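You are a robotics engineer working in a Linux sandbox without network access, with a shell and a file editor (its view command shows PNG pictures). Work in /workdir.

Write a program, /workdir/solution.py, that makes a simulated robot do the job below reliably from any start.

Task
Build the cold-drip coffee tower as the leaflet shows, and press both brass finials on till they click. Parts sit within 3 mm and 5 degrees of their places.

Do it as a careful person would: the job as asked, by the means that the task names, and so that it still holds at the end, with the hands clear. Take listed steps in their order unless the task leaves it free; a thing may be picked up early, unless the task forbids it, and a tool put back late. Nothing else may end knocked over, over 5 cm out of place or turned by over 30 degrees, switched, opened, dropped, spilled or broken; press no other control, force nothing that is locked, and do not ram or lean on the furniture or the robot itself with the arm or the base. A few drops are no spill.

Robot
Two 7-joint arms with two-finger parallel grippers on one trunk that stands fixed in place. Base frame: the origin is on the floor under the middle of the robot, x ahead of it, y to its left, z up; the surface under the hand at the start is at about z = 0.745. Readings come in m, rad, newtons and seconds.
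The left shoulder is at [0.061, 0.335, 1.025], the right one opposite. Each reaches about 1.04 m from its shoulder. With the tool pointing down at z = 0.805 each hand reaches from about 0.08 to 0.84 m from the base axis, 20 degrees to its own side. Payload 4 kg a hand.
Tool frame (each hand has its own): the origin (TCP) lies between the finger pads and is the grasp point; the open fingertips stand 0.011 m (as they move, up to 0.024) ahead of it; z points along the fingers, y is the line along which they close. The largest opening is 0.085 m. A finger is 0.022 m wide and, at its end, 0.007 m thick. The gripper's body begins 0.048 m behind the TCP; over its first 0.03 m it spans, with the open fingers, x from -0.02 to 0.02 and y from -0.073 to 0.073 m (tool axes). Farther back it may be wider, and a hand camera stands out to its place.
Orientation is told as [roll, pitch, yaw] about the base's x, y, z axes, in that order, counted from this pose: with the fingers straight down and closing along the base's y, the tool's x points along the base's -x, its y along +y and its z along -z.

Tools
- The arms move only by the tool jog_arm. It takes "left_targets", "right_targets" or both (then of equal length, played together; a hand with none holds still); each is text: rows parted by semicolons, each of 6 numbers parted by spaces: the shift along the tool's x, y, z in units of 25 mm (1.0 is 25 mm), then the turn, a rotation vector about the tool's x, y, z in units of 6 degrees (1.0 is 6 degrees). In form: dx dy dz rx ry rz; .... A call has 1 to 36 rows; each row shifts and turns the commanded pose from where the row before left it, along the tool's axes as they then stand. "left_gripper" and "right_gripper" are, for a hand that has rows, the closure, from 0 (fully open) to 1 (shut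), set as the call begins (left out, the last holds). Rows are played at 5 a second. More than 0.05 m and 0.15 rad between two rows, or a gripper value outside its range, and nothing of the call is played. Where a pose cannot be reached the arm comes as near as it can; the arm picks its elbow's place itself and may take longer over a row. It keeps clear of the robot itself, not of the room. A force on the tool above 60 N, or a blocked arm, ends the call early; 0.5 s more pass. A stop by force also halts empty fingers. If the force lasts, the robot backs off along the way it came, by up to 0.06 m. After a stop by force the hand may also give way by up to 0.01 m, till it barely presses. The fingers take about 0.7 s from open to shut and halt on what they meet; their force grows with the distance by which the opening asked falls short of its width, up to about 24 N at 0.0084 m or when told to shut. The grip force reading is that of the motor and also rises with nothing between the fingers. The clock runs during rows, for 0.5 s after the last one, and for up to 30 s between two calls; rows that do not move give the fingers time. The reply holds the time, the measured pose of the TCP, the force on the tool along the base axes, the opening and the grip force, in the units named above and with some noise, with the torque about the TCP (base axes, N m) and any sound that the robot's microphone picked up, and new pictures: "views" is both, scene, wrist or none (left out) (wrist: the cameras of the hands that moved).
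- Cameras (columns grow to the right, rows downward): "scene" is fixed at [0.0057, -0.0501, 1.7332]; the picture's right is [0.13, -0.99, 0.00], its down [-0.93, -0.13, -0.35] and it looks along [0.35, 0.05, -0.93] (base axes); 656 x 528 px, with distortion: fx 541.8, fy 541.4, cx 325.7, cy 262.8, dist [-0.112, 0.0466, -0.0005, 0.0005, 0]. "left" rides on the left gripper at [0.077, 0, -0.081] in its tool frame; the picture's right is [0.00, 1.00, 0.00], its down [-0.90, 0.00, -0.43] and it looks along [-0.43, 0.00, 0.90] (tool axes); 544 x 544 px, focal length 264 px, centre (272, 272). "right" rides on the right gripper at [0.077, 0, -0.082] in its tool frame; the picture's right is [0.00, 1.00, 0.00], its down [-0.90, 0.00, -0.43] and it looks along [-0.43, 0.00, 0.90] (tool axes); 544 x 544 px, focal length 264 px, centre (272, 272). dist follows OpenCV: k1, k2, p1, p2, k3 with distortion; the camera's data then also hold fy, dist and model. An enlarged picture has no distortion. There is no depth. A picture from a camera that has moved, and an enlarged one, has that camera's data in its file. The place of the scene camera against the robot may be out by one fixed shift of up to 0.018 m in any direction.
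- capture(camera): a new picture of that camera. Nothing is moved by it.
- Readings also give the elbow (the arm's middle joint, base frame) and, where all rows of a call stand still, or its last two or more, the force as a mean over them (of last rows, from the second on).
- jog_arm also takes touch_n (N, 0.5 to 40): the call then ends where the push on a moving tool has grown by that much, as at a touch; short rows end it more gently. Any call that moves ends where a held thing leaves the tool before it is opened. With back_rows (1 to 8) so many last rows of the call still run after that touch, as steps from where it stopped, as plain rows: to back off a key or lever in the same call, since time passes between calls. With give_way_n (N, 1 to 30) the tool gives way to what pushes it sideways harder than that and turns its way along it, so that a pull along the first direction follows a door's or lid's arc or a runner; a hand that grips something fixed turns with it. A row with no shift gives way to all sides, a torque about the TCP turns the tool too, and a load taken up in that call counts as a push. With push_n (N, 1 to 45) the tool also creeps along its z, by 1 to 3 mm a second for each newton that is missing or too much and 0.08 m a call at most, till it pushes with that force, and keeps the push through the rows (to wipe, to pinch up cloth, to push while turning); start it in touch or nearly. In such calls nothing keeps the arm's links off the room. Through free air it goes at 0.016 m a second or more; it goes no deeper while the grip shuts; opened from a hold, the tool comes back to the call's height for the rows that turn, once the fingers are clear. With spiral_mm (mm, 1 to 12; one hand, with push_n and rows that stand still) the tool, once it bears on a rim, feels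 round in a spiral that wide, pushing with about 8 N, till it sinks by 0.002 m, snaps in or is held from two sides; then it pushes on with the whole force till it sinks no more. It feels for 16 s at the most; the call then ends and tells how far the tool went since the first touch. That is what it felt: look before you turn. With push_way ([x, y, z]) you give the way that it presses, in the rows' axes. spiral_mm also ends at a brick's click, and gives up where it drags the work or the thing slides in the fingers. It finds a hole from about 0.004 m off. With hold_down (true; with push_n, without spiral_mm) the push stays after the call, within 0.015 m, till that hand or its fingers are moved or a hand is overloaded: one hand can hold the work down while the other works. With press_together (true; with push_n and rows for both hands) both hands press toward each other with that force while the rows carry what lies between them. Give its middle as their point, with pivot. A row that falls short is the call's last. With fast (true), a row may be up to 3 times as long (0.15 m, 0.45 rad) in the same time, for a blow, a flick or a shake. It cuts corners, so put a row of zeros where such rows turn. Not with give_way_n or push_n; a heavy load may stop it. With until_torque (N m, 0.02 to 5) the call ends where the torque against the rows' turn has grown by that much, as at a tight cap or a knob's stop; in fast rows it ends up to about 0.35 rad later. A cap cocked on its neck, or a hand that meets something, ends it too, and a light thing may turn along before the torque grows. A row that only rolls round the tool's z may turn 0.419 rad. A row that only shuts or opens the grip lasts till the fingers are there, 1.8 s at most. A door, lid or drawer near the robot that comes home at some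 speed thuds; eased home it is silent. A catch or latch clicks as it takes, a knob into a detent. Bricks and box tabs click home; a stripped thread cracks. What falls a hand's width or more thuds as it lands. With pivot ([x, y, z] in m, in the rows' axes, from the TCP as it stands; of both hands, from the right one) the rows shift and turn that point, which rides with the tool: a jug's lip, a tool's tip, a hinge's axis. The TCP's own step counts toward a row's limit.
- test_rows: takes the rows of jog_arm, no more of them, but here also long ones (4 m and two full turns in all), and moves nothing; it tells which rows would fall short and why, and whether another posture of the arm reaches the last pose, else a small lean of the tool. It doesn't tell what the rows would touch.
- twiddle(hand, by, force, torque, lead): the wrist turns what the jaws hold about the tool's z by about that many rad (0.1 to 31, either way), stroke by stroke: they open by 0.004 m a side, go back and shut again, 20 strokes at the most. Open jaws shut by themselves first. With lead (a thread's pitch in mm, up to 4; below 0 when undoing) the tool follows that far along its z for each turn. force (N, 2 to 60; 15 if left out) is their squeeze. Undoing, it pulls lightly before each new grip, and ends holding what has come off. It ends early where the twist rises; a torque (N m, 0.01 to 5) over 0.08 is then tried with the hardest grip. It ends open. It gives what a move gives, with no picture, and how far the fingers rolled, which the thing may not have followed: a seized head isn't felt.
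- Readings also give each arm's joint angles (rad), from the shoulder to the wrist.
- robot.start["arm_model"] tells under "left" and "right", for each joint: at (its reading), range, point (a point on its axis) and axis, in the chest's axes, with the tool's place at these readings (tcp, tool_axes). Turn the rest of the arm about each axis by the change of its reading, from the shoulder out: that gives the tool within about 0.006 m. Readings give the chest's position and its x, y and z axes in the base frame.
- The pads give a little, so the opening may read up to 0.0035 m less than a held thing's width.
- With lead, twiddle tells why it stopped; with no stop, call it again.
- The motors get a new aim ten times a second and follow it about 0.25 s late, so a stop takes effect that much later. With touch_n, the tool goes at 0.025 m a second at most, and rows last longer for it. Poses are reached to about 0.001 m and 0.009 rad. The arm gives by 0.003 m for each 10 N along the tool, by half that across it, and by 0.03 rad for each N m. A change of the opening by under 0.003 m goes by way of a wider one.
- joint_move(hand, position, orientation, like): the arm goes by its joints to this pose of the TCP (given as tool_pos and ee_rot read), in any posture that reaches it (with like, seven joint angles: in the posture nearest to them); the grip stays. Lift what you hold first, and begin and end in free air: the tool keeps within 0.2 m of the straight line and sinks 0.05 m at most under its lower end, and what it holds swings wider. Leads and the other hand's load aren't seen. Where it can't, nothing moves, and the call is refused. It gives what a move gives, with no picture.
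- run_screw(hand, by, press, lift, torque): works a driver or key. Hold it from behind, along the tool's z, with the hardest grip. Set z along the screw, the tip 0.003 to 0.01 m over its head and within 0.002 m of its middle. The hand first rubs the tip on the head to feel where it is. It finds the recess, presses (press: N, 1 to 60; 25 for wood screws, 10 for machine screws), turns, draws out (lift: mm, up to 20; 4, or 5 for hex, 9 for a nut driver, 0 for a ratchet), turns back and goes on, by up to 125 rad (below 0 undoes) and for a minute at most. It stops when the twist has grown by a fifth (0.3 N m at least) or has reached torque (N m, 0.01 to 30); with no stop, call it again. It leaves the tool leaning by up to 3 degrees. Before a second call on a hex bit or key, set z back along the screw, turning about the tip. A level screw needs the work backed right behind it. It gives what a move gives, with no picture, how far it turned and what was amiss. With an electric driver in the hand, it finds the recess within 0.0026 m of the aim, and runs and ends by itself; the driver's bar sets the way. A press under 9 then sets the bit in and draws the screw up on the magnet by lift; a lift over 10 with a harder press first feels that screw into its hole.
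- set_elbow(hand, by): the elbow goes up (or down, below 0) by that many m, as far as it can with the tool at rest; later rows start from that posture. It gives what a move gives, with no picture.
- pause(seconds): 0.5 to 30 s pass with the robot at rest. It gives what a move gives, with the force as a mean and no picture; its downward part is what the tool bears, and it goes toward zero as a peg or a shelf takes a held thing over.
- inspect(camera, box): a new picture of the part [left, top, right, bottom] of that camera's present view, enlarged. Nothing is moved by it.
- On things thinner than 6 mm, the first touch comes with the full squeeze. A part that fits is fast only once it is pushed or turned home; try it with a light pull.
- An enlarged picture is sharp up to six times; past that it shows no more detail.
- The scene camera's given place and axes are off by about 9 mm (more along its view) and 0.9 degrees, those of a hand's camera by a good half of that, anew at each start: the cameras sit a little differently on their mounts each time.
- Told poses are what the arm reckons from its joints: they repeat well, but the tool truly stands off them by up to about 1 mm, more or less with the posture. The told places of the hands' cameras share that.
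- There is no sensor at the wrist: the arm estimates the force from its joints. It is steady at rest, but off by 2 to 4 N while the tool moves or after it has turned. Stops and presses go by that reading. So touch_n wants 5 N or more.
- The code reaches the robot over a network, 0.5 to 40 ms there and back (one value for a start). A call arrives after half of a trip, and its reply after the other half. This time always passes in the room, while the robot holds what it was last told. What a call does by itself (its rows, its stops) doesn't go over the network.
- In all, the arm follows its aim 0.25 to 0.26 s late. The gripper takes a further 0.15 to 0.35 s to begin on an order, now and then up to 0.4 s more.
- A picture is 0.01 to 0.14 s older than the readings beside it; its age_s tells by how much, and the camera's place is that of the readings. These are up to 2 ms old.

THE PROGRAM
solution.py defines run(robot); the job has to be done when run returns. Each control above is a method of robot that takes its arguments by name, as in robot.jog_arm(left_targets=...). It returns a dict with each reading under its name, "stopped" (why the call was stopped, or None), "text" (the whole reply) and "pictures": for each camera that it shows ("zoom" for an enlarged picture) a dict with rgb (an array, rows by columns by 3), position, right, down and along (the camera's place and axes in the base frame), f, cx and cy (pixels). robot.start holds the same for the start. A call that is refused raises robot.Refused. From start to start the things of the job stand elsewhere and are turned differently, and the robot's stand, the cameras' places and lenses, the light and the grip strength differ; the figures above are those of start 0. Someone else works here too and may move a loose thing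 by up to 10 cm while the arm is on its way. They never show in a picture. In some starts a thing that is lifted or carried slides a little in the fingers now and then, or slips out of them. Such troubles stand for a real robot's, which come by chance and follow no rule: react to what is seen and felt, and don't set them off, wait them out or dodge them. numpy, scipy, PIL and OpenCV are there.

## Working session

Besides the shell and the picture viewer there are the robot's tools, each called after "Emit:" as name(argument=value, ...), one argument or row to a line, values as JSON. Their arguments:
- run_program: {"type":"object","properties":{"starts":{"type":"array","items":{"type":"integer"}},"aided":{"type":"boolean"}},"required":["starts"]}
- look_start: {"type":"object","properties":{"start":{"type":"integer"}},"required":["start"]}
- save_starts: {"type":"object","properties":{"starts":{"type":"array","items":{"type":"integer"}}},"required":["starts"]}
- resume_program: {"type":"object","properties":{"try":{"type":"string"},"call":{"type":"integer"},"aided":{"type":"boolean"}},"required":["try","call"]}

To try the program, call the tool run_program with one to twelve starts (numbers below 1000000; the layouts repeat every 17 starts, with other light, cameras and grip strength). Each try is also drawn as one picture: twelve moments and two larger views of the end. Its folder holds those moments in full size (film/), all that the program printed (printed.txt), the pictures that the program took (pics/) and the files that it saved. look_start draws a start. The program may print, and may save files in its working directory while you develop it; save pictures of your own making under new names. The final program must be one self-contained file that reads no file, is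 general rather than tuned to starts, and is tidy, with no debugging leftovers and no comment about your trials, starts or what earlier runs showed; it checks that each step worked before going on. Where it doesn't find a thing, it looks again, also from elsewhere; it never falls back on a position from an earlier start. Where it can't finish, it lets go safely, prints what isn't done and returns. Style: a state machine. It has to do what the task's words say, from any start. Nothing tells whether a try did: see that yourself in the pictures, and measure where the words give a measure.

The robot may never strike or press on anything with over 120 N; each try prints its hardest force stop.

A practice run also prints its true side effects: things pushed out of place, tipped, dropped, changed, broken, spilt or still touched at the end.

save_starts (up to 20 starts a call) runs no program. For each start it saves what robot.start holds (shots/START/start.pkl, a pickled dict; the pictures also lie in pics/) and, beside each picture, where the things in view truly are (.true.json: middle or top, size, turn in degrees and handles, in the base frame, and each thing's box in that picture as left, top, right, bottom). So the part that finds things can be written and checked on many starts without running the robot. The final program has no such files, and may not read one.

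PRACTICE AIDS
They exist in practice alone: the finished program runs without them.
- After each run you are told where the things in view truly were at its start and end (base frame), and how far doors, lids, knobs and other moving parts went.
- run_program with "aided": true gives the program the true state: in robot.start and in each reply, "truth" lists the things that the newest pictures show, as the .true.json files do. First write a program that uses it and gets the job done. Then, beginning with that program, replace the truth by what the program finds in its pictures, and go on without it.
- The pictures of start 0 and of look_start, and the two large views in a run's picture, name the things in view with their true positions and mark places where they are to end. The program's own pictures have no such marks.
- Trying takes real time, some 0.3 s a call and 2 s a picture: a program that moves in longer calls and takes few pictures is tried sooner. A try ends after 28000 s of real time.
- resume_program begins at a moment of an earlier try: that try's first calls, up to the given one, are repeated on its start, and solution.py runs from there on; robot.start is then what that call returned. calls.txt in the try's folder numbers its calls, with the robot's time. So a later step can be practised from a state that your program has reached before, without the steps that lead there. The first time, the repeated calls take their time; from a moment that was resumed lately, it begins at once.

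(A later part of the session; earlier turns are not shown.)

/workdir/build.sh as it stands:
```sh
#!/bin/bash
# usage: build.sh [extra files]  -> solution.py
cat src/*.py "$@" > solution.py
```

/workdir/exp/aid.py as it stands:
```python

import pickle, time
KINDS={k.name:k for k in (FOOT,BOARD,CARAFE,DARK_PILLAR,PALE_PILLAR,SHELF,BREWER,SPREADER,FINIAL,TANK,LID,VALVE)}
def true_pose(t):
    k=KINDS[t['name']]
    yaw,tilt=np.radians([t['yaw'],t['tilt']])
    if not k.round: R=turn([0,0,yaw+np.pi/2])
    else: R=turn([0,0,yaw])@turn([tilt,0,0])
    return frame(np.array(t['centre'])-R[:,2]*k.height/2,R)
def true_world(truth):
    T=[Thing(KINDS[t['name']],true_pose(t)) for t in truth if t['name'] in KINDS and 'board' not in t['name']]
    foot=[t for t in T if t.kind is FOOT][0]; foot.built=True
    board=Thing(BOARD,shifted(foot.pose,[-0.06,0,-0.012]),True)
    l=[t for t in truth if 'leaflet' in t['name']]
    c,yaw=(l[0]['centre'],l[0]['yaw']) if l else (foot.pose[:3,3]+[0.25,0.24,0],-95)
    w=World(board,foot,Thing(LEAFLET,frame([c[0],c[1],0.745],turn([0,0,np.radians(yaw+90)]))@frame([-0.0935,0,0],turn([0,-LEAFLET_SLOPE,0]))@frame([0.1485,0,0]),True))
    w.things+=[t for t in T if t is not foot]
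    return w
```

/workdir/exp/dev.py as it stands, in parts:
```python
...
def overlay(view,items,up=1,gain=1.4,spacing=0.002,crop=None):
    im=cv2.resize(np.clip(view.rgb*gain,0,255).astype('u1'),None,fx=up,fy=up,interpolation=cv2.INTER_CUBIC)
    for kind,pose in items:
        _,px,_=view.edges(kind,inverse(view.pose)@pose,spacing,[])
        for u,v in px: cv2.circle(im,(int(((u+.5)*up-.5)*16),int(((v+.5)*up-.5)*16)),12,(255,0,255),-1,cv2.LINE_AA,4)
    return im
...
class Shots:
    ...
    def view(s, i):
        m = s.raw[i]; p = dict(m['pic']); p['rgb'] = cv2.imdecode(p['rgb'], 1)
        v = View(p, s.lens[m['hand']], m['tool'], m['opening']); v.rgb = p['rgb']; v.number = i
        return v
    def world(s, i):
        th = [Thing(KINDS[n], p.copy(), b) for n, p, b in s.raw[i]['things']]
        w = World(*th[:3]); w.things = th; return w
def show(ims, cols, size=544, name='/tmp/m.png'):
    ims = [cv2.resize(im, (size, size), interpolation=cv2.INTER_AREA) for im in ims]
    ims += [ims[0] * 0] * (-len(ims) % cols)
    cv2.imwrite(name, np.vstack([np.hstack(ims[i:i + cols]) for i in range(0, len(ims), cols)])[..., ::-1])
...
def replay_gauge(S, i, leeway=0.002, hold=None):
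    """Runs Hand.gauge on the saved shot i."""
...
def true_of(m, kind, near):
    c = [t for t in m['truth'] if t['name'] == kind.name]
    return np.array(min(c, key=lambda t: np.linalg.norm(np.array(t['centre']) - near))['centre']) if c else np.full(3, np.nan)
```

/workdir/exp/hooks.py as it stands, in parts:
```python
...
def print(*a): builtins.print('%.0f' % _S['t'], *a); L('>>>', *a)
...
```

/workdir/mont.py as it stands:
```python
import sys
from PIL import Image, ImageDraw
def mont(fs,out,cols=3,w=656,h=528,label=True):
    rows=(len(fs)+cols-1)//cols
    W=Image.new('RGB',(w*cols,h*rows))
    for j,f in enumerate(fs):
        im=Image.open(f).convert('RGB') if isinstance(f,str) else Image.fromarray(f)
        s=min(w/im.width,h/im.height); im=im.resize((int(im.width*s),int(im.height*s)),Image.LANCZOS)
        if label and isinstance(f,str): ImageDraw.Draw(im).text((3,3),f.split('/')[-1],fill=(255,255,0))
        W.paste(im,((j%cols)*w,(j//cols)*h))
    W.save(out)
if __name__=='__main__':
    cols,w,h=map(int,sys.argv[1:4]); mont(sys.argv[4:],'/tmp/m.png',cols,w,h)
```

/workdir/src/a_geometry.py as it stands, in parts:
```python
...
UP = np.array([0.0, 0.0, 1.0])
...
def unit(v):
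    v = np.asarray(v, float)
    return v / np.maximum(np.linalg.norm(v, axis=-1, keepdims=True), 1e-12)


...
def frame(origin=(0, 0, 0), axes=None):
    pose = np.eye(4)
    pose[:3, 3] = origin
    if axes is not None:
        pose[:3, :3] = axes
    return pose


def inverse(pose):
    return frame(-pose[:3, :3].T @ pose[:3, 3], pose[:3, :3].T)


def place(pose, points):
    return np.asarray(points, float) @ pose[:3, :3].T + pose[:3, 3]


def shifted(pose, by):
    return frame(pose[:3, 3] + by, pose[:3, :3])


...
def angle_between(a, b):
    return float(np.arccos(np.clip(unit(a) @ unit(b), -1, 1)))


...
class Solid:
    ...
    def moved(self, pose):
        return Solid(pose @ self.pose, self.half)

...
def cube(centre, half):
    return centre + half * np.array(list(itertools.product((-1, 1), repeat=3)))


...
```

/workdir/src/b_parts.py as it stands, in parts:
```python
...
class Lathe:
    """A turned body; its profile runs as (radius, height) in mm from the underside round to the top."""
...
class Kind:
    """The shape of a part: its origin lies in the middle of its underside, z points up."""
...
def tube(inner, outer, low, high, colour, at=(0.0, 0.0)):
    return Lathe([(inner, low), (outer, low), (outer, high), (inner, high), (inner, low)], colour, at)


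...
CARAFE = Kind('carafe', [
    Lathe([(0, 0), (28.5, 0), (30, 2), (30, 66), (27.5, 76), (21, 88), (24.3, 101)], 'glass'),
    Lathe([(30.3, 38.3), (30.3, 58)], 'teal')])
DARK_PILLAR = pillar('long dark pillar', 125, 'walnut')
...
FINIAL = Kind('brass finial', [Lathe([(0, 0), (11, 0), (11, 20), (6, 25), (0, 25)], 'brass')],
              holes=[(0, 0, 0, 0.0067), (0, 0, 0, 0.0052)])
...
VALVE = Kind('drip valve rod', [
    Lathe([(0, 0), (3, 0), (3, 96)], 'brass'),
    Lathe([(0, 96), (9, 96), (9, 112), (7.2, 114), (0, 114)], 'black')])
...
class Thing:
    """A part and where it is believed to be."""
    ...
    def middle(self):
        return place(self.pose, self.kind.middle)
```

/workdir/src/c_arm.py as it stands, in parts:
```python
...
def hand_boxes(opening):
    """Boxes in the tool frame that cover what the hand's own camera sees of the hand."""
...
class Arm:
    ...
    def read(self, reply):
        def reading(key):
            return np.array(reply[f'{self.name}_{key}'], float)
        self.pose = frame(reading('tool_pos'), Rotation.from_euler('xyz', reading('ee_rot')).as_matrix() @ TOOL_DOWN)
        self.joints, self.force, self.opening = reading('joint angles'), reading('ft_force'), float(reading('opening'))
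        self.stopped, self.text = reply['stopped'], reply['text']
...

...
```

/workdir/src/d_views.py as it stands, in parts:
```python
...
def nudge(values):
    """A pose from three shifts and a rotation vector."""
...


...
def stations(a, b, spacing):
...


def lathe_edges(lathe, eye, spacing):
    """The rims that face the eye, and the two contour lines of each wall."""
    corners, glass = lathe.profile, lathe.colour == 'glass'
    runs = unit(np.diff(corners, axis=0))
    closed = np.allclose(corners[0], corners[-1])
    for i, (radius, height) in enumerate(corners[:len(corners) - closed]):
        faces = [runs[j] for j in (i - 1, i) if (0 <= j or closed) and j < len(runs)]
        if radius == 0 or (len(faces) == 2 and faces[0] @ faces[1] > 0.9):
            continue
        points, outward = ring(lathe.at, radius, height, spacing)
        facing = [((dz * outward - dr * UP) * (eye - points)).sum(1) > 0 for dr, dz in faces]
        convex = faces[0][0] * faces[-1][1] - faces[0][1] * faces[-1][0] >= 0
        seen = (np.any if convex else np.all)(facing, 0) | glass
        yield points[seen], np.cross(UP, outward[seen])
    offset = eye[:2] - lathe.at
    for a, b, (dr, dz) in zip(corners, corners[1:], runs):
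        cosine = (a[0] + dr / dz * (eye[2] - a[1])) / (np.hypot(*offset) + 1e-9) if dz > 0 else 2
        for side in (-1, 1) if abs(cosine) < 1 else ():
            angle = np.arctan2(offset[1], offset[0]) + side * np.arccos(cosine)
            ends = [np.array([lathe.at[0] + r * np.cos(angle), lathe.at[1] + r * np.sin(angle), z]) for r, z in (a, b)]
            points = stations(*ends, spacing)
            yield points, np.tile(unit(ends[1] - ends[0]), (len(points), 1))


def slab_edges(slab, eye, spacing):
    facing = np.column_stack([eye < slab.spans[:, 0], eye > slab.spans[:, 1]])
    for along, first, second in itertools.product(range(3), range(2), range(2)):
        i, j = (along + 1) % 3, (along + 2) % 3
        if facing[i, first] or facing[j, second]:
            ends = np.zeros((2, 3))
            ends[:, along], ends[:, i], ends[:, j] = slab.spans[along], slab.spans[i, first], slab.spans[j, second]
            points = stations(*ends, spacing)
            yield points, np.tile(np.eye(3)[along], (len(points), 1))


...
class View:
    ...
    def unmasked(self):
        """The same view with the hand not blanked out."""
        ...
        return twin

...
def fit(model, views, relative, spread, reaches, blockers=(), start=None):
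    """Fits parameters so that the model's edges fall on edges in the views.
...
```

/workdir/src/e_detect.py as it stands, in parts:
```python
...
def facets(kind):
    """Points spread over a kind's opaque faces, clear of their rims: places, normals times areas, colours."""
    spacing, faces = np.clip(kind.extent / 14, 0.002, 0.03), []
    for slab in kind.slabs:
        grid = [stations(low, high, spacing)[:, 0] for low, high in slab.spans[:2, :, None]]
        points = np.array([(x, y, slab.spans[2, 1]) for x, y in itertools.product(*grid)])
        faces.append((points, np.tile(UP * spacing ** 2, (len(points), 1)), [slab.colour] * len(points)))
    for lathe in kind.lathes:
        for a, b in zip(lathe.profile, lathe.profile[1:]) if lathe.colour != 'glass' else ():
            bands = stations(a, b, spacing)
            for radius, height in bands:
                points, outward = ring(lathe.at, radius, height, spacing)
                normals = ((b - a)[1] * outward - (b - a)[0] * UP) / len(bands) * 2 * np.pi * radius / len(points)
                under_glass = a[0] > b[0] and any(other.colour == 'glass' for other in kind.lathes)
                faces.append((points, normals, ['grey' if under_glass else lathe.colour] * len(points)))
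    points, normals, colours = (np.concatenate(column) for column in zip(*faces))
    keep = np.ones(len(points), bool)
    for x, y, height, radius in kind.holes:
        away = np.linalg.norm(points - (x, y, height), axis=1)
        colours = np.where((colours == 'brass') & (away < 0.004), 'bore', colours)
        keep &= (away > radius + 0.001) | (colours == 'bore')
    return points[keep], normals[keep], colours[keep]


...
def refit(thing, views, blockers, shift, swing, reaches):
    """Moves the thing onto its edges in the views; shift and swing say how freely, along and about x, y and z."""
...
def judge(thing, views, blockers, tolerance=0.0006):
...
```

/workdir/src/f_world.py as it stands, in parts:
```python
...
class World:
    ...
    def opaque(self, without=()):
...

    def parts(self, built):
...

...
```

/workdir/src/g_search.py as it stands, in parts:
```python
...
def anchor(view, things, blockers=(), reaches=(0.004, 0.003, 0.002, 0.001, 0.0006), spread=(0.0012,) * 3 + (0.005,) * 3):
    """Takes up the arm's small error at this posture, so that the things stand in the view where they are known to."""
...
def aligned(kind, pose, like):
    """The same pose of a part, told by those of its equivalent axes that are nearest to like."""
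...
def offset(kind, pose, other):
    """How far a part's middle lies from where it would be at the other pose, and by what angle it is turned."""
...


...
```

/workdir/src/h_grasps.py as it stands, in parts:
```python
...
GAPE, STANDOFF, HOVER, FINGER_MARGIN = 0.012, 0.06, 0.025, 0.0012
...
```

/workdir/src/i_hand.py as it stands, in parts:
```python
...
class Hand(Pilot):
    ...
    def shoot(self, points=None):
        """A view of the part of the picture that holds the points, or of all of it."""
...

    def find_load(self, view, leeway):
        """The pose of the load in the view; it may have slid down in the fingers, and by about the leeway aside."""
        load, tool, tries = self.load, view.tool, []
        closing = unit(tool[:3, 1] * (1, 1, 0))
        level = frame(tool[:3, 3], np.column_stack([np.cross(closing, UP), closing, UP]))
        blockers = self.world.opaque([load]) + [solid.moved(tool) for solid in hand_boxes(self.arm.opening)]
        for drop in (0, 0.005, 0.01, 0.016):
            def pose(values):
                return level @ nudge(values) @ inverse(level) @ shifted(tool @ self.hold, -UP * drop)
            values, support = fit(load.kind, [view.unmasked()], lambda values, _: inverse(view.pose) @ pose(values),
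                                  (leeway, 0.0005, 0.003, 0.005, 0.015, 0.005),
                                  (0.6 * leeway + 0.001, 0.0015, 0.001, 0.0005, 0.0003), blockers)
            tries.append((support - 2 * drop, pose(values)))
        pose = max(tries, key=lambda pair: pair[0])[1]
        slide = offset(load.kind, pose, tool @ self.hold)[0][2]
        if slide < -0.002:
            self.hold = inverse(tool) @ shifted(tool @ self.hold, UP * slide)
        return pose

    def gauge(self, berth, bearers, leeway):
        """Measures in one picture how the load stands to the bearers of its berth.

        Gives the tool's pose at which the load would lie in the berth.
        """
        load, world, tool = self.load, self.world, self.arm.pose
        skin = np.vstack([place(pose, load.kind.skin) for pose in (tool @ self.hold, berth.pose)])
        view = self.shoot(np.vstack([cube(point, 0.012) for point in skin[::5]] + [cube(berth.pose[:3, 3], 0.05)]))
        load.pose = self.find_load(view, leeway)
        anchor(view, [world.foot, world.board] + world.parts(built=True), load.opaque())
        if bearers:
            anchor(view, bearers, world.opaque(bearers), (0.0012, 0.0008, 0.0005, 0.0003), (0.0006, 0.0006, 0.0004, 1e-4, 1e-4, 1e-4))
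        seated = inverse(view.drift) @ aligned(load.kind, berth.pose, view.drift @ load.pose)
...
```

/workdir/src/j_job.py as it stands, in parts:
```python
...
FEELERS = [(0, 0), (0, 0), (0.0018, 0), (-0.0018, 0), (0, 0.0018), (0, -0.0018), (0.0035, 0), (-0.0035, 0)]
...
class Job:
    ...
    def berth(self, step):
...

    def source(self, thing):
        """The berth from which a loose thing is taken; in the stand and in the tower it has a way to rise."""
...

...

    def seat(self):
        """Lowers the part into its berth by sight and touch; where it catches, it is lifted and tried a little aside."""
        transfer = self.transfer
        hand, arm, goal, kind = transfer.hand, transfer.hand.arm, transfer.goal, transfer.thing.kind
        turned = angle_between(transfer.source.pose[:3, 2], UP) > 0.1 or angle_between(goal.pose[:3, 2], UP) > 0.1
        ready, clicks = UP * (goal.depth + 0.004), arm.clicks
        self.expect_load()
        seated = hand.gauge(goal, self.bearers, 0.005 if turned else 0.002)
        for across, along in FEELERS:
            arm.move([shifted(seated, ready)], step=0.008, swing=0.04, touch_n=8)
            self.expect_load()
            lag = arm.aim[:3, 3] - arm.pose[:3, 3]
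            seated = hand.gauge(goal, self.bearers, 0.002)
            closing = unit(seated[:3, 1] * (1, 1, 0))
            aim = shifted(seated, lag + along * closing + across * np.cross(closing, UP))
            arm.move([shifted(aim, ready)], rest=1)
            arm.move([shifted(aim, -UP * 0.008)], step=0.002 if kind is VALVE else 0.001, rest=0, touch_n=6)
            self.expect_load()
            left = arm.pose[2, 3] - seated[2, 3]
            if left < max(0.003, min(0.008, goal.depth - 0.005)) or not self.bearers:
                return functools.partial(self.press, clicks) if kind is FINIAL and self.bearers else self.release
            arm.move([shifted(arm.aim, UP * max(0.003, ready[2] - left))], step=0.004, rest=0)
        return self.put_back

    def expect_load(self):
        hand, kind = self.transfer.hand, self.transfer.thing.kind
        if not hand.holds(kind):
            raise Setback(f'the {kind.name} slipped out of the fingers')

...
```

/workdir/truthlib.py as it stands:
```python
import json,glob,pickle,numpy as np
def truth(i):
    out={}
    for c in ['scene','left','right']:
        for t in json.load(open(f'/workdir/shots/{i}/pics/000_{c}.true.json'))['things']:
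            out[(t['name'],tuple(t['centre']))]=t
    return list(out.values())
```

```bash
cd /workdir && cat > /tmp/a.py <<'E'
exec(open('exp/dev.py').read())
S=Shots('014')
ims=[]
for i in (21,22,23):
    m=S.raw[i]; v=S.view(i).unmasked(); W=S.world(i); t=[t for t in W.things if t.kind is CARAFE][0]
    if i==23: t.pose=m['tool']@m['hold']
    refit(t,[v],[],(0.002,0.002,0.0002),0.002,(0.002,0.001,0.0005))
    ims.append(overlay(v,[(CARAFE,t.pose)],up=2,spacing=0.004))
show(ims,3,640)
E
python3 /tmp/a.py
```

```text
(no output)
```

View /tmp/m.png

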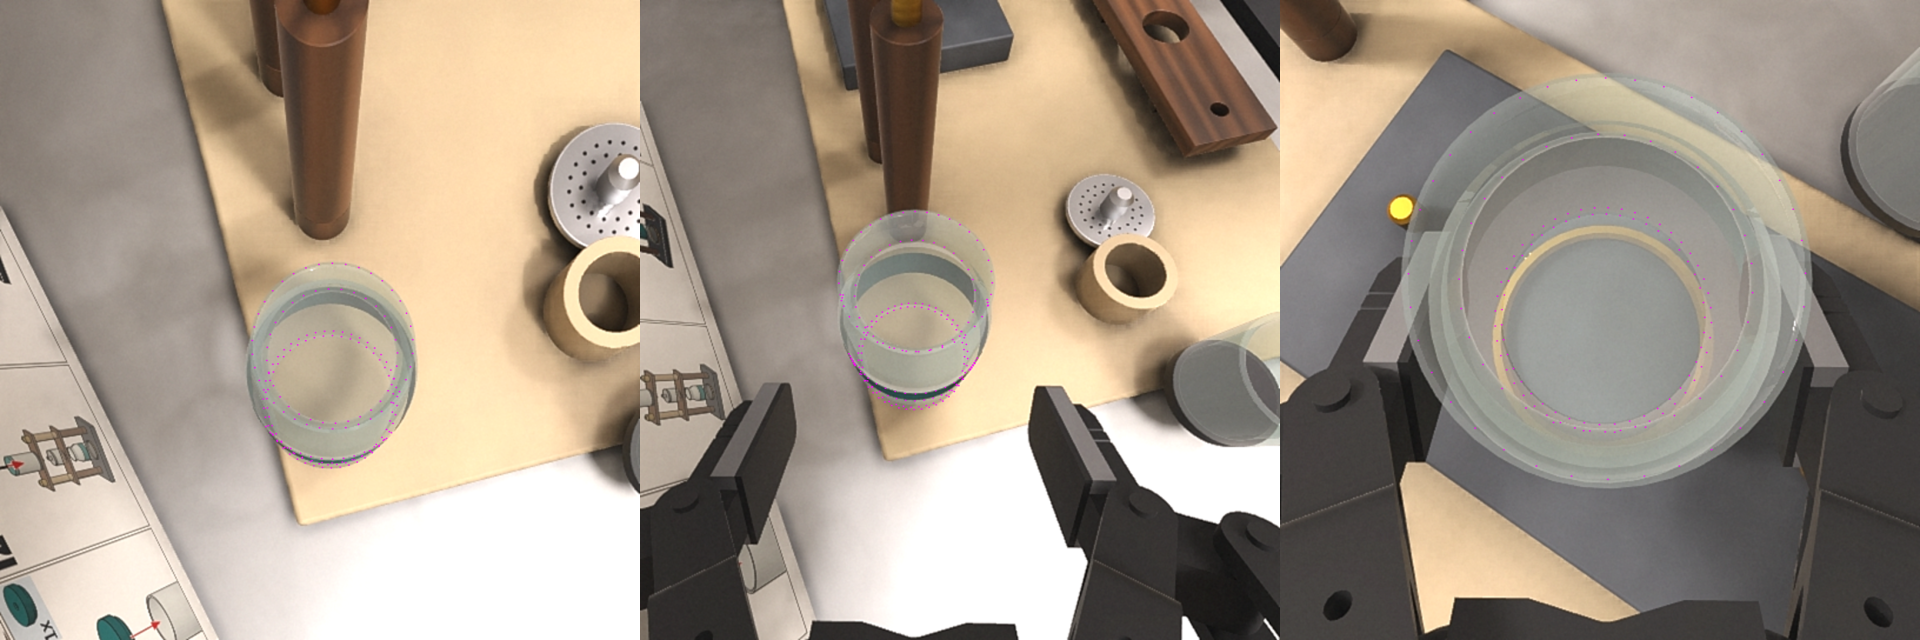

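```bash
cd /workdir && cat > /tmp/a.py <<'E'
exec(open('exp/dev.py').read())
import inspect
src=open('src/d_views.py').read()
old=lathe_edges
s=src[src.index('def lathe_edges'):src.index('def slab_edges')].replace("(facing, 0) | glass","(facing, 0) | (glass and height > 0.003)")
exec(s); new=lathe_edges
body=[(0, 0), (28.5, 0), (30, 2), (30, 66), (27.5, 76), (21, 88), (24.3, 101)]
variants={'old':(old,CARAFE),'floor':(new,CARAFE),
 'floor+band':(new,Kind('carafe',[Lathe(body,'glass'),tube(30.2,30.3,38.3,58,'teal')])),
 'floor+band+neck':(new,Kind('carafe',[Lathe(body[:-2]+[(20.6,88.5),(24.3,101)],'glass'),tube(30.2,30.3,38.3,58,'teal')]))}
data=[]
for run in ('014','013_start35','013_start5','013_start53','013_start71','013_start17'):
    S=Shots(run)
    last=[m for m in S.raw if m['things'] and any(t[0]=='carafe' for t in m['things'])]
    for i,m in enumerate(S.raw[:26]):
        tr=[t for t in m['truth'] if t['name']=='carafe']
        if not tr or not m['things'] or tr[0]['tilt']>3: continue
        v=S.view(i); W=S.world(i)
        if i>22: v=v.unmasked()
        data.append((run,i,v,W,np.array(tr[0]['centre'])))
res={}
for name,(f,k) in variants.items():
    lathe_edges=f; out=[]
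    for run,i,v,W,c in data:
        t=Thing(k,frame(c-k.middle))
        refit(t,[v],[],(0.003,0.003,0.0005),0.002,(0.003,0.002,0.001,0.0006))
        j=judge(t,[v],[],0.0008); out.append(j.edges if j.exposure>0.8 else np.nan)
    res[name]=np.array(out); print(name,np.nanmean(out),np.nanmin(out),np.array(out)[[n for n,d in enumerate(data) if d[0]=='014' and d[1]>19]])
E
python3 /tmp/a.py
```

```text
old 0.563366962772759 0.4419829452669277 [0.51 0.61 0.57 0.62 0.65 0.49]
floor 0.6261368363996596 0.46263990908439473 [ nan  nan 0.66 0.68 0.67  nan]
floor+band 0.6495297856702454 0.4671310224748855 [0.61 0.69 0.64 0.64 0.64 0.47]
floor+band+neck 0.6554624077514379 0.4913668794870562 [0.6  0.68 0.64 0.64 0.64 0.49]
```

```bash
cd /workdir && cat > /tmp/a.py <<'E'
exec(open('exp/dev.py').read())
src=open('src/d_views.py').read()
s=src[src.index('def lathe_edges'):src.index('def slab_edges')].replace("(facing, 0) | glass","(facing, 0) | (glass and height > 0.003)")
exec(s)
S=Shots('014')
body=[(0, 0), (28.5, 0), (30, 2), (30, 66), (27.5, 76), (21, 88), (24.3, 101)]
ims=[]
for name,k in {'floor':CARAFE,'floor+band':Kind('carafe',[Lathe(body,'glass'),tube(30.2,30.3,38.3,58,'teal')]),
  'neck':Kind('carafe',[Lathe(body[:-2]+[(20.6,88.5),(24.3,101)],'glass'),tube(30.2,30.3,38.3,58,'teal')])}.items():
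  for i in (23,24):
    m=S.raw[i]; W=S.world(i); view=S.view(i); load=W.things[m['load']]; tool=m['tool']; hold=S.raw[23]['hold']
    closing = unit(tool[:3, 1] * (1, 1, 0))
    level = frame(tool[:3, 3], np.column_stack([np.cross(closing, UP), closing, UP]))
    blockers = W.opaque([load]) + [solid.moved(tool) for solid in hand_boxes(m['opening'])]
    for drop in (0,0.005,0.01,0.016):
        def pose(values): return level @ nudge(values) @ inverse(level) @ shifted(tool @ hold,-UP*drop)
        values, support = fit(k, [view.unmasked()], lambda values, _: inverse(view.pose) @ pose(values),(0.002, 0.0005, 0.003, 0.005, 0.015, 0.005),(0.0022, 0.0015, 0.001, 0.0005, 0.0003), blockers)
        print(name,i,drop,values*1000,'%.3f'%support)
        if name=='neck' and drop==0 and i==23: ims.append(overlay(view.unmasked(),[(k,pose(values))],up=2,spacing=0.004,gain=1.1))
show(ims,1,1088)
E
python3 /tmp/a.py
```

```text
floor 23 0 [-1.16  0.19  0.22 -0.57 -2.69 -0.11] 0.689
floor 23 0.005 [-1.22  0.22  4.92 -0.47 -1.66 -0.12] 0.683
floor 23 0.01 [ 1.11  0.16 -0.18 -0.53  6.45 -0.08] 0.649
floor 23 0.016 [ 0.32 -0.55  2.79  0.69  4.23  0.3 ] 0.571
floor 24 0 [-0.95  0.28  0.09 -0.82 -2.29 -0.15] 0.688
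floor 24 0.005 [-1.01  0.31  4.8  -0.71 -1.36 -0.17] 0.680
floor 24 0.01 [ 1.35  0.26 -0.35 -0.78  6.42 -0.14] 0.635
floor 24 0.016 [ 0.52 -0.47  2.4   0.55  4.79  0.26] 0.572
floor+band 23 0 [-1.37  0.03  0.83 -0.51 10.99 -0.01] 0.629
floor+band 23 0.005 [-1.32  0.01  5.7  -1.09 11.32  0.01] 0.628
floor+band 23 0.01 [-1.29  0.01 10.55 -1.8  11.08  0.01] 0.624
floor+band 23 0.016 [ 0.68  0.22  4.41  0.27 -1.86 -0.12] 0.458
floor+band 24 0 [-1.14  0.15  0.59 -0.55 11.3  -0.08] 0.623
floor+band 24 0.005 [-1.11  0.15  5.46 -1.39 10.88 -0.07] 0.622
floor+band 24 0.01 [-1.08  0.14 10.35 -1.67 10.5  -0.07] 0.619
floor+band 24 0.016 [ 0.89  0.41  4.25  0.59 -2.58 -0.22] 0.458
neck 23 0 [-1.3   0.08  1.07  0.72 12.86 -0.05] 0.639
neck 23 0.005 [-1.25  0.05  5.93  0.14 13.18 -0.02] 0.640
neck 23 0.01 [-1.21  0.04 10.77 -0.75 12.89 -0.01] 0.635
neck 23 0.016 [ 0.69  0.26  4.49  0.59 -1.82 -0.14] 0.451
neck 24 0 [-1.08  0.18  0.79  0.55 13.38 -0.1 ] 0.635
neck 24 0.005 [-1.03  0.16  5.68 -0.08 12.91 -0.08] 0.633
neck 24 0.01 [-0.99  0.15 10.55 -0.65 12.89 -0.08] 0.629
neck 24 0.016 [ 0.91  0.4   4.33  0.71 -2.42 -0.22] 0.452
```

View /tmp/m.png

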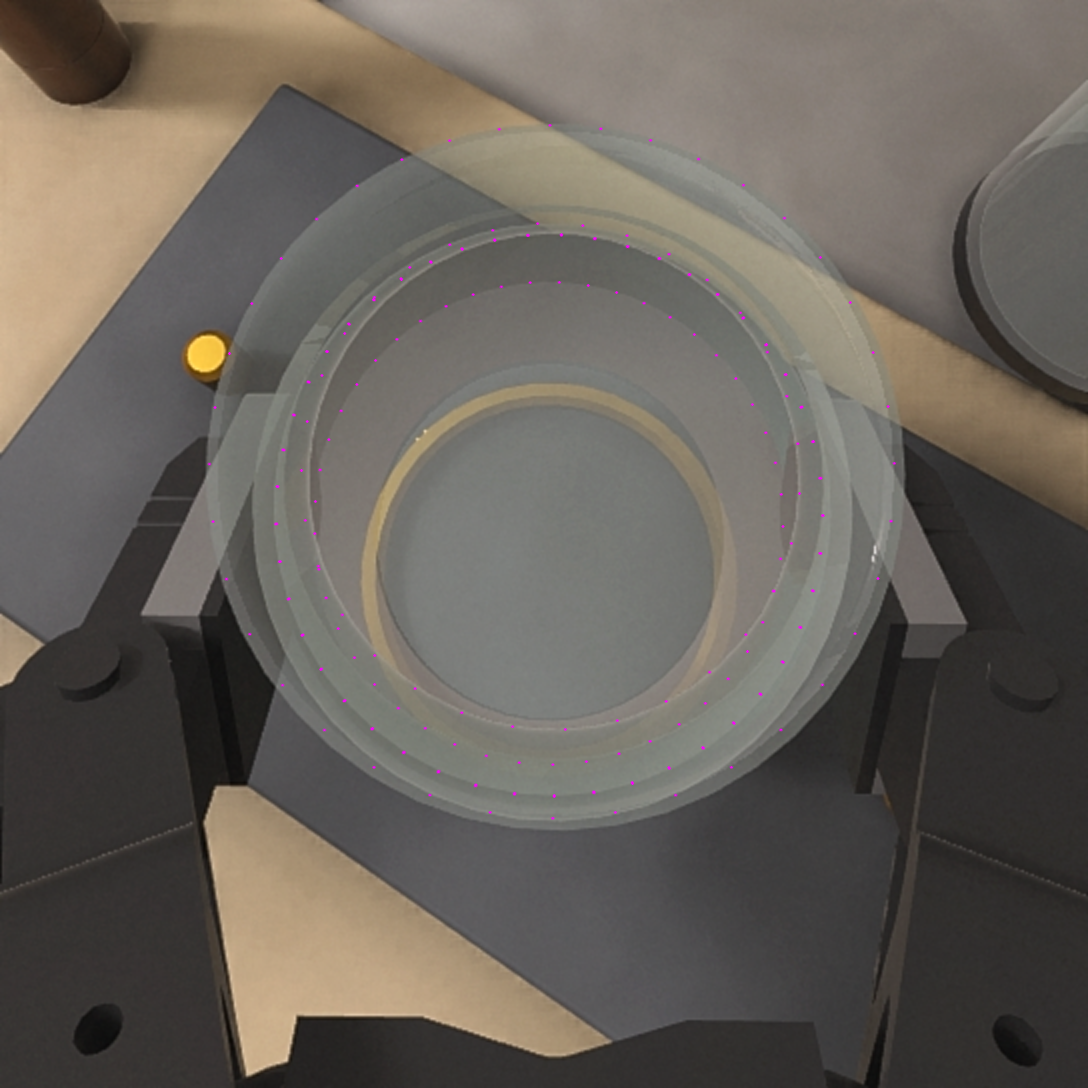

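```bash
cd /workdir && python3 - <<'E'
import re
def sub(f,a,b):
    s=open(f).read(); assert s.count(a)==1,(f,a,s.count(a)); open(f,'w').write(s.replace(a,b))
sub('src/d_views.py',"(facing, 0) | glass","(facing, 0) | (glass and height > 0.003)")
sub('src/d_views.py','"""The rims that face the eye, and the two contour lines of each wall."""','"""The rims that face the eye (of a glass wall, all but its floor\'s), and the two contour lines of each wall."""')
sub('src/b_parts.py',"(21, 88), (24.3, 101)], 'glass'),\n    Lathe([(30.3, 38.3), (30.3, 58)], 'teal')])","(20.6, 88.5), (24.3, 101)], 'glass'),\n    tube(30.2, 30.3, 38.3, 58, 'teal')])")
sub('src/e_detect.py',"bands = stations(a, b, spacing)\n","bands = stations(a, b, spacing) if b[1] >= a[1] else ()\n")
s=open('src/i_hand.py').read()
a=s.index("    def find_load"); 
s=s[:a]+'''    def find_load(self, view, leeway):
        """The pose of the load in the view; it may have slid down in the fingers, and by about the leeway aside."""
        load, tool, tries = self.load, view.tool, []
        closing = unit(tool[:3, 1] * (1, 1, 0))
        level = frame(tool[:3, 3], np.column_stack([np.cross(closing, UP), closing, UP]))
        blockers = self.world.opaque([load]) + [solid.moved(tool) for solid in hand_boxes(self.arm.opening)]
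        spread = np.minimum(leeway * np.array([1, 1, 1.5, 5, 10, 5]), (1, 0.0005, 0.003, 0.005, 0.03, 0.005))
        for drop in (0, 0.005, 0.01, 0.016):
            def pose(values):
                return level @ nudge(values) @ inverse(level) @ shifted(tool @ self.hold, -UP * drop)
            values, support = fit(load.kind, [view.unmasked()], lambda values, _: inverse(view.pose) @ pose(values),
                                  spread, (0.6 * leeway + 0.001, 0.0015, 0.001, 0.0005, 0.0003), blockers)
            tries.append((support - 2 * drop - 0.02 * (drop > 0), pose(values)))
        return max(tries, key=lambda pair: pair[0])[1]

    def gauge(self, berth, bearers, leeway):
        """Measures in one picture how the load stands to the bearers of its berth.

        Gives the tool's pose at which the load would lie in the berth.
        """
        load, world, tool = self.load, self.world, self.arm.pose
        skin = np.vstack([place(pose, load.kind.skin) for pose in (tool @ self.hold, berth.pose)])
        view = self.shoot(np.vstack([cube(point, 0.012) for point in skin[::5]] + [cube(berth.pose[:3, 3], 0.05)]))
        load.pose = self.find_load(view, leeway)
        self.hold = inverse(tool) @ load.pose
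        anchor(view, [world.foot, world.board] + world.parts(built=True), load.opaque())
        if bearers:
            anchor(view, bearers, world.opaque(bearers), (0.0012, 0.0008, 0.0005, 0.0003), (0.0006, 0.0006, 0.0004, 1e-4, 1e-4, 1e-4))
        seated = inverse(view.drift) @ aligned(load.kind, berth.pose, view.drift @ load.pose)
        return seated @ inverse(load.pose) @ tool
'''
open('src/i_hand.py','w').write(s)
s=open('src/j_job.py').read()
a=s.index("    def seat(self):"); b=s.index("    def expect_load")
s=s[:a]+'''    def seat(self):
        """Lowers the part into its berth by sight and touch; where it catches, it is lifted and tried a little aside."""
        transfer = self.transfer
        hand, arm, goal, kind = transfer.hand, transfer.hand.arm, transfer.goal, transfer.thing.kind
        turned = angle_between(transfer.source.pose[:3, 2], UP) > 0.1 or angle_between(goal.pose[:3, 2], UP) > 0.1
        ready, clicks = UP * (goal.depth + 0.004), arm.clicks
        for number, (across, along) in enumerate(FEELERS):
            self.expect_load()
            seated = hand.gauge(goal, self.bearers, 0.005 if turned and not number else 0.002)
            arm.move([shifted(seated, ready)], step=0.008, swing=0.04, touch_n=8)
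            self.expect_load()
            lag = arm.aim[:3, 3] - arm.pose[:3, 3]
            seated = hand.gauge(goal, self.bearers, 0.0005)
            closing = unit(seated[:3, 1] * (1, 1, 0))
            aim = shifted(seated, lag + along * closing + across * np.cross(closing, UP))
            arm.move([shifted(aim, ready)], rest=1)
            arm.move([shifted(aim, -UP * 0.02)], step=0.002 if kind is VALVE else 0.001, rest=0, touch_n=6)
            self.expect_load()
            left = arm.pose[2, 3] - seated[2, 3]
            if left < max(0.003, min(0.008, goal.depth - 0.005)) or not self.bearers:
                return functools.partial(self.press, clicks) if kind is FINIAL and self.bearers else self.release
            arm.move([shifted(arm.aim, UP * max(0.01, goal.depth + HOVER - left))], step=0.004)
        return self.put_back

'''+s[b:]
open('src/j_job.py','w').write(s)
E
cat > /tmp/a.py <<'E'
exec(open('exp/dev.py').read())
S=Shots('014')
hold=None
for i,m in enumerate(S.raw):
    if m['state']!='seat': hold=None; continue
    r,h,v,b=replay_gauge(S,i,0.002 if hold is None else 0.0005,hold)
    k=h.load.kind; s,ang=offset(k,h.load.pose,m['tool']@(m['hold'] if hold is None else hold)); hold=h.hold
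    tr=true_of(m,k,h.load.middle()); end=true_of(S.raw[-1],k,place(m['goal'][0],k.middle))
    move=place(r@inverse(m['tool']),h.load.middle())-h.load.middle()
    print(i,k.name[-8:],'slid',s*1000,'%.1f'%np.degrees(ang),'landing error',(tr+move-end)*1000)
E
python3 /tmp/a.py
```

```text
23 carafe slid [1.28 0.65 1.14] 0.8 landing error [-1.06  0.06 -0.67]
24 carafe slid [-0.13 -0.22 -0.2 ] 0.0 landing error [-1.7   0.43 -0.4 ]
29 k pillar slid [-2.68  0.32  1.23] 0.2 landing error [ 1.26 -0.15  0.01]
30 k pillar slid [-0.01  0.23  0.11] 0.0 landing error [0.88 0.64 0.74]
35 k pillar slid [-0.19  0.35  0.9 ] 0.1 landing error [ 0.48  0.46 -0.29]
36 k pillar slid [ 0.49 -0.04  0.11] 0.0 landing error [ 0.75 -0.42 -0.06]
41 er shelf slid [ 0.81 -0.18  0.58] 0.2 landing error [ 0.31  1.72 -1.18]
42 er shelf slid [0.11 0.07 0.26] 0.0 landing error [-0.14  0.91 -1.  ]
47 cylinder slid [0.3  0.46 1.07] 0.1 landing error [ 1.89  0.38 -1.7 ]
48 cylinder slid [-0.09  0.05  0.16] 0.1 landing error [ 1.91  1.2  -1.06]
53 spreader slid [0.13 0.34 2.03] 0.1 landing error [-0.7 -0.1 -0.3]
54 spreader slid [0.07 0.13 0.04] 0.0 landing error [ 0.07 -0.57 -0.  ]
59 e pillar slid [ 0.41 -0.55  0.62] 0.5 landing error [ 0.4   0.08 -0.03]
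60 e pillar slid [ 0.31 -0.04  0.  ] 0.0 landing error [0.2  0.12 0.94]
65 e pillar slid [ 0.68 -0.96  1.16] 0.1 landing error [-0.35 -0.13 -0.93]
66 e pillar slid [-0.09 -0.    0.12] 0.0 landing error [-0.08  0.24 -1.42]
71 er shelf slid [0.1  0.1  1.53] 0.9 landing error [-0.08  0.29 -2.61]
72 er shelf slid [-0.03  0.15 -0.14] 0.1 landing error [ 0.73 -0.35 -2.27]
77 s finial slid [0.98 0.08 0.91] 0.2 landing error [ 0.6   0.87 -1.91]
78 s finial slid [ 0.36 -0.12  0.14] 0.0 landing error [ 0.7   0.12 -2.89]
83 s finial slid [ 0.43 -0.03  0.95] 0.1 landing error [ 0.43  1.1  -0.8 ]
84 s finial slid [ 0.01  0.26 -0.11] 0.0 landing error [ 0.62  1.61 -0.05]
104 ter tank slid [0.93 0.43 0.18] 0.3 landing error [0.4  0.87 0.22]
105 ter tank slid [0.32 0.18 0.28] 0.0 landing error [-0.42  0.71 -0.34]
110 tank lid slid [ 0.1  -0.22  0.9 ] 0.0 landing error [-0.11  3.2  -0.71]
111 tank lid slid [-0.02  0.09  0.12] 0.0 landing error [-0.01  2.11 -0.12]
116 alve rod slid [-1.83 -0.17  0.58] 1.1 landing error [-0.47 -1.24 -0.34]
117 alve rod slid [ 0.03  0.18 -0.02] 0.1 landing error [ 1.36 -2.04 -0.13]
118 alve rod slid [ 0.26  0.06 -0.2 ] 0.1 landing error [ 0.96 -1.74  0.74]
119 alve rod slid [-0.11  0.05 -0.31] 0.0 landing error [ 1.23 -2.26  0.09]
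```

```bash
cd /workdir && python3 - <<'E'
def sub(f,a,b):
    s=open(f).read(); assert s.count(a)==1,(f,a,s.count(a)); open(f,'w').write(s.replace(a,b))
sub('src/j_job.py',"if left < max(0.003, min(0.008, goal.depth - 0.005)) or not self.bearers:","if left < min(0.008, goal.depth / 2) + 0.0004 * number or not self.bearers:")
E
./build.sh exp/hooks.py; cat exp/sim.py; nproc
```

```text
exec(open('/workdir/exp/dev.py').read())
from truthlib import truth
class Fake:
    class Refused(Exception): pass
    def __init__(s,i):
        s.start=pickle.load(open(f'/workdir/shots/{i}/start.pkl','rb')); st=s.start; s.t=0; s.calls=0
        s.ch={h:Chain(st['arm_model'][h],frame(st['chest position'],np.array(st['chest axes']).T)) for h in('left','right')}
        s.q={h:np.array(st[h+'_joint angles']) for h in s.ch}; s.aim={h:frame(st[h+'_tool_pos'],Rotation.from_euler('xyz',st[h+'_ee_rot']).as_matrix()@TOOL_DOWN) for h in s.ch}
        s.open={h:0.085 for h in s.ch}; s.width=0
    def reply(s):
        r=dict(stopped=None,text='',time_s=s.t); s.calls+=1
        for h in s.ch:
            T=s.ch[h].forward(s.q[h][None])[0][0]
            r.update({h+'_tool_pos':T[:3,3],h+'_ee_rot':Rotation.from_matrix(T[:3,:3]@TOOL_DOWN).as_euler('xyz'),h+'_joint angles':s.q[h],h+'_ft_force':[0,0,0],h+'_opening':s.open[h]})
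        return r
    def poses(s,h,text):
        T=s.aim[h]; out=[]
        for row in text.split(';'):
            v=np.array(row.split(),float); T=T@frame(v[:3]*0.025,turn(v[3:]*6*DEG)); out.append(T)
        return out
    def jog_arm(s,**k):
        for h in s.ch:
            if h+'_targets' in k:
                P=s.poses(h,k[h+'_targets']); q,res=s.ch[h].follow(s.q[h][None],np.array(P)[:,None]); s.q[h]=q[-1,0]; s.aim[h]=P[-1]; s.t+=0.2*len(P)+0.5
                if res.min()<-0.5: print('   SHORT',h)
            if h+'_gripper' in k: s.open[h]=0.085*(1-k[h+'_gripper']) or s.width
        return s.reply()
    def test_rows(s,**k): return dict(text='')
    def joint_move(s,hand,position,orientation,like):
        s.q[hand]=np.array(like); s.aim[hand]=s.ch[hand].forward(s.q[hand][None])[0][0]; s.t+=4; return s.reply()
def desc(t): return '%d/%d'%(np.degrees(np.arctan2(t[1,2]+1e-3*t[1,0],t[0,2]+1e-3*t[0,0])),np.degrees(np.arccos(np.clip(-t[2,2],-1,1))))
Hand.shoot=lambda s,p=None:None
anchor=lambda *a,**k:1
refit=lambda *a,**k:None
stays=lambda *a:True
misfit=lambda w,t,v:(0,t.pose)
Hand.gauge=lambda s,b,be,l:aligned(s.load.kind,b.pose,s.arm.pose@s.hold)@inverse(s.hold)
EV=[]
_esc=Pilot.escape
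def _e(s): EV.append('escape %s in %s from %s %s'%(s.arm.name,JOB.now,s.arm.aim[:3,3].round(2),desc(s.arm.aim))); _esc(s); EV.append('   onward %.3f'%s.unwinding_room(s.arm.joints,s.obstacles(),s.spheres()))
Pilot.escape=_e
_face=Hand.face
def _f(s,*a):
    r=_face(s,*a)
    if not r: EV.append('no viewpoint %s %s'%(s.arm.name,JOB.now))
    return r
Hand.face=_f
class V: drift=np.eye(4)
Hand.shoot=lambda s,p=None:V()
class SimJob(Job):
    verbose=False
    def orient(s):
        s.world=s.given
        for h in s.hands: h.world=s.world
        s.table_views(0)
        for h in s.hands: s.tour(h,[(s.world.foot.middle(),*w) for w in FOOT_VIEWS],0.15)
        return s.plan
    def survey(s,v=()): return s.plan
    def confirm(s,v): return True
    def press(s,c): return s.release
    def plan(s):
        t0=time.time(); r=Job.plan(s); t=s.transfer
        if s.step and r!=s.finish:
            s.robot.width=WAISTS[t.thing.kind].width/1000
            line='%s %s %s %.1f %s>%s %s t%.0f'%(t.thing.kind.name.split()[-1],t.hand.arm.name[0],t.grasp.attitude,t.cost,desc(t.take),desc(t.leave),'' if s.bearers else 'DETOUR tilt %.0f'%np.degrees(angle_between(t.goal.pose[:3,2],UP)),time.time()-t0)
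            if s.verbose: print('  ',line)
            elif t.cost>7 or not s.bearers or s.attempts[s.step]>1: EV.append(line)
        return r
    def run(s):
        state=s.wake
        while state:
            s.now=getattr(state,'func',state).__name__
            try: state=state()
            except Setback as e: EV.append('SETBACK %s'%e); return
def simulate(i,verbose=False,change=None):
    global JOB
    rb=Fake(i); JOB=SimJob(rb); JOB.given=true_world(truth(i)); JOB.verbose=verbose
    for t in JOB.given.things[:3]: t.built=False
    if change: change(JOB.given)
    EV.clear(); t0=time.time(); JOB.run()
    print('layout',i,'robot %.0f s'%rb.t,'calls',rb.calls,'cpu %.0f'%(time.time()-t0),'parts',len(JOB.given.things)-3)
    for e in EV: print('    ',e)
if __name__=='__main__':
    for i in map(int,sys.argv[1:]): simulate(i,len(sys.argv)==2)
def staged(i,upto):
    """a job at layout i with the first steps built, arms at home"""
    global JOB
    rb=Fake(i); JOB=j=SimJob(rb); j.world=true_world(truth(i)); j.now='x'
    for t in j.world.things[:3]: t.built=False
    for h in j.hands: h.world=j.world; h.arm.unwind()
    for st in STEPS[:upto]:
        t=[t for t in j.world.parts(False) if t.kind is st.kind][0]; t.pose=j.berth(st).pose; t.built=True; j.done[st]=t
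    return j
2
```

Emit:
run_program(
  starts=[21,30,31],
  aided=true,
)

```text
start 21: the program ran to its end; ended at 998 s after 543 calls; force stops 0; side effects: none; picture: runs/015_start21/film.png
truly, at the start (base frame, m): carafe middle [0.714, 0.335, 0.807], turned -117.0 degrees; long dark pillar middle [0.74, 0.245, 0.832], turned -90.0 degrees; short pale pillar middle [0.74, -0.135, 0.82], turned -90.0 degrees; tower shelf middle [0.535, 0.15, 0.774], turned -90.0 degrees; long dark pillar middle [0.74, 0.185, 0.832], turned -90.0 degrees; short pale pillar middle [0.74, -0.195, 0.82], turned -90.0 degrees; tower shelf middle [0.535, -0.1, 0.774], turned -90.0 degrees; short brew cylinder middle [0.621, 0.263, 0.794], turned -158.0 degrees; drip spreader middle [0.688, 0.42, 0.758], turned 76.0 degrees; tall water tank middle [0.809, -0.148, 0.804], turned 104.0 degrees; tank lid middle [0.6, -0.275, 0.766], turned 18.0 degrees; drip valve rod middle [0.535, -0.265, 0.816], turned -90.0 degrees; brass finial middle [0.493, -0.339, 0.757], turned 31.0 degrees; brass finial middle [0.713, -0.237, 0.769], turned 28.0 degrees; beige parts board middle [0.635, 0.025, 0.8], turned -90.0 degrees; slate foot middle [0.695, 0.025, 0.775], turned -90.0 degrees
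truly, at the end (base frame, m): carafe middle [0.695, 0.025, 0.827], turned -27.0 degrees; long dark pillar middle [0.695, -0.05, 0.852], turned 1.0 degrees; short pale pillar middle [0.695, -0.05, 0.975], turned -60.0 degrees; tower shelf middle [0.696, 0.025, 1.017], turned -90.0 degrees; long dark pillar middle [0.695, 0.1, 0.852], turned 150.0 degrees; short pale pillar middle [0.696, 0.101, 0.975], turned -75.0 degrees; tower shelf middle [0.696, 0.025, 0.907], turned -90.0 degrees; short brew cylinder middle [0.696, 0.024, 0.925], turned 66.0 degrees; drip spreader middle [0.697, 0.024, 0.968], turned 151.0 degrees; tall water tank middle [0.697, 0.026, 1.057], turned 30.0 degrees; tank lid middle [0.697, 0.026, 1.119], turned -87.0 degrees; drip valve rod middle [0.697, 0.026, 1.09], turned 31.0 degrees; brass finial middle [0.696, 0.101, 1.035], turned -1.0 degrees; brass finial middle [0.695, -0.05, 1.035], turned -47.0 degrees
30 Setback: the foot and the leaflet are not both in sight
998 The tower is built and both finials clicked.

start 30: the program ran to its end; ended at 255 s after 153 calls; force stops 0; side effects: none; picture: runs/015_start30/film.png
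truly, at the start (base frame, m): carafe middle [0.319, 0.202, 0.807], turned -99.0 degrees; long dark pillar middle [0.49, 0.145, 0.832], turned -90.0 degrees; short pale pillar middle [0.49, -0.235, 0.82], turned -90.0 degrees; tower shelf middle [0.285, 0.05, 0.774], turned -90.0 degrees; long dark pillar middle [0.49, 0.085, 0.832], turned -90.0 degrees; short pale pillar middle [0.49, -0.295, 0.82], turned -90.0 degrees; tower shelf middle [0.285, -0.2, 0.774], turned -90.0 degrees; short brew cylinder middle [0.364, 0.301, 0.782], turned -176.0 degrees; drip spreader middle [0.434, 0.075, 0.77], turned -169.0 degrees; tall water tank middle [0.384, -0.3, 0.816], turned -113.0 degrees; tank lid middle [0.395, -0.439, 0.762], turned 44.0 degrees; drip valve rod middle [0.285, -0.365, 0.816], turned -90.0 degrees; brass finial middle [0.571, -0.147, 0.757], turned -65.0 degrees; brass finial middle [0.552, -0.34, 0.757], turned -98.0 degrees; drip tower leaflet middle [0.699, 0.09, 0.878], turned -83.0 degrees; slate foot middle [0.445, -0.075, 0.775], turned -90.0 degrees
truly, at the end (base frame, m): carafe middle [0.319, 0.202, 0.807], turned -99.0 degrees; long dark pillar middle [0.49, 0.145, 0.832], turned -90.0 degrees; short pale pillar middle [0.49, -0.235, 0.82], turned -90.0 degrees; tower shelf middle [0.285, 0.05, 0.774], turned -90.0 degrees; long dark pillar middle [0.49, 0.085, 0.832], turned -90.0 degrees; short pale pillar middle [0.49, -0.295, 0.82], turned -90.0 degrees; tower shelf middle [0.285, -0.2, 0.774], turned -90.0 degrees; short brew cylinder middle [0.364, 0.301, 0.782], turned -176.0 degrees; drip spreader middle [0.434, 0.075, 0.77], turned -169.0 degrees; tall water tank middle [0.384, -0.3, 0.816], turned -113.0 degrees; tank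 lid middle [0.395, -0.439, 0.762], turned 44.0 degrees; drip valve rod middle [0.285, -0.365, 0.816], turned -90.0 degrees; brass finial middle [0.571, -0.147, 0.757], turned -65.0 degrees; brass finial middle [0.552, -0.34, 0.757], turned -98.0 degrees
255 Not done: carafe, long dark pillar, long dark pillar, tower shelf, short brew cylinder, drip spreader, short pale pillar, short pale pillar, tower shelf, brass finial, brass finial, tall water tank, tank lid, drip valve rod

start 31: the program ran to its end; ended at 238 s after 151 calls; force stops 0; side effects: none; picture: runs/015_start31/film.png
truly, at the start (base frame, m): carafe middle [0.486, 0.296, 0.807], turned 113.0 degrees; long dark pillar middle [0.49, 0.195, 0.832], turned -90.0 degrees; short pale pillar middle [0.49, -0.185, 0.82], turned -90.0 degrees; tower shelf middle [0.285, 0.1, 0.774], turned -90.0 degrees; long dark pillar middle [0.49, 0.135, 0.832], turned -90.0 degrees; short pale pillar middle [0.49, -0.245, 0.82], turned -90.0 degrees; tower shelf middle [0.285, -0.15, 0.774], turned -90.0 degrees; short brew cylinder middle [0.272, 0.261, 0.794], turned -131.0 degrees; drip spreader middle [0.416, 0.164, 0.77], turned 116.0 degrees; tall water tank middle [0.389, -0.327, 0.816], turned 68.0 degrees; tank lid middle [0.582, -0.233, 0.754], turned 104.0 degrees; drip valve rod middle [0.285, -0.315, 0.816], turned -90.0 degrees; brass finial middle [0.557, -0.041, 0.757], turned -117.0 degrees; brass finial middle [0.252, -0.302, 0.769], turned 88.0 degrees; slate foot middle [0.445, -0.025, 0.775], turned -90.0 degrees; beige parts board middle [0.385, -0.025, 0.8], turned -90.0 degrees
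truly, at the end (base frame, m): carafe middle [0.486, 0.296, 0.807], turned 113.0 degrees; long dark pillar middle [0.49, 0.195, 0.832], turned -90.0 degrees; short pale pillar middle [0.49, -0.185, 0.82], turned -90.0 degrees; tower shelf middle [0.285, 0.1, 0.774], turned -90.0 degrees; long dark pillar middle [0.49, 0.135, 0.832], turned -90.0 degrees; short pale pillar middle [0.49, -0.245, 0.82], turned -90.0 degrees; tower shelf middle [0.285, -0.15, 0.774], turned -90.0 degrees; short brew cylinder middle [0.272, 0.261, 0.794], turned -131.0 degrees; drip spreader middle [0.416, 0.164, 0.77], turned 116.0 degrees; tall water tank middle [0.389, -0.327, 0.816], turned 68.0 degrees; tank lid middle [0.582, -0.233, 0.754], turned 104.0 degrees; drip valve rod middle [0.285, -0.315, 0.816], turned -90.0 degrees; brass finial middle [0.557, -0.041, 0.757], turned -117.0 degrees; brass finial middle [0.252, -0.302, 0.769], turned 88.0 degrees; drip tower leaflet middle [0.68, 0.256, 0.878], turned -84.0 degrees
238 Not done: carafe, long dark pillar, long dark pillar, tower shelf, short brew cylinder, drip spreader, short pale pillar, short pale pillar, tower shelf, brass finial, brass finial, tall water tank, tank lid, drip valve rod
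```

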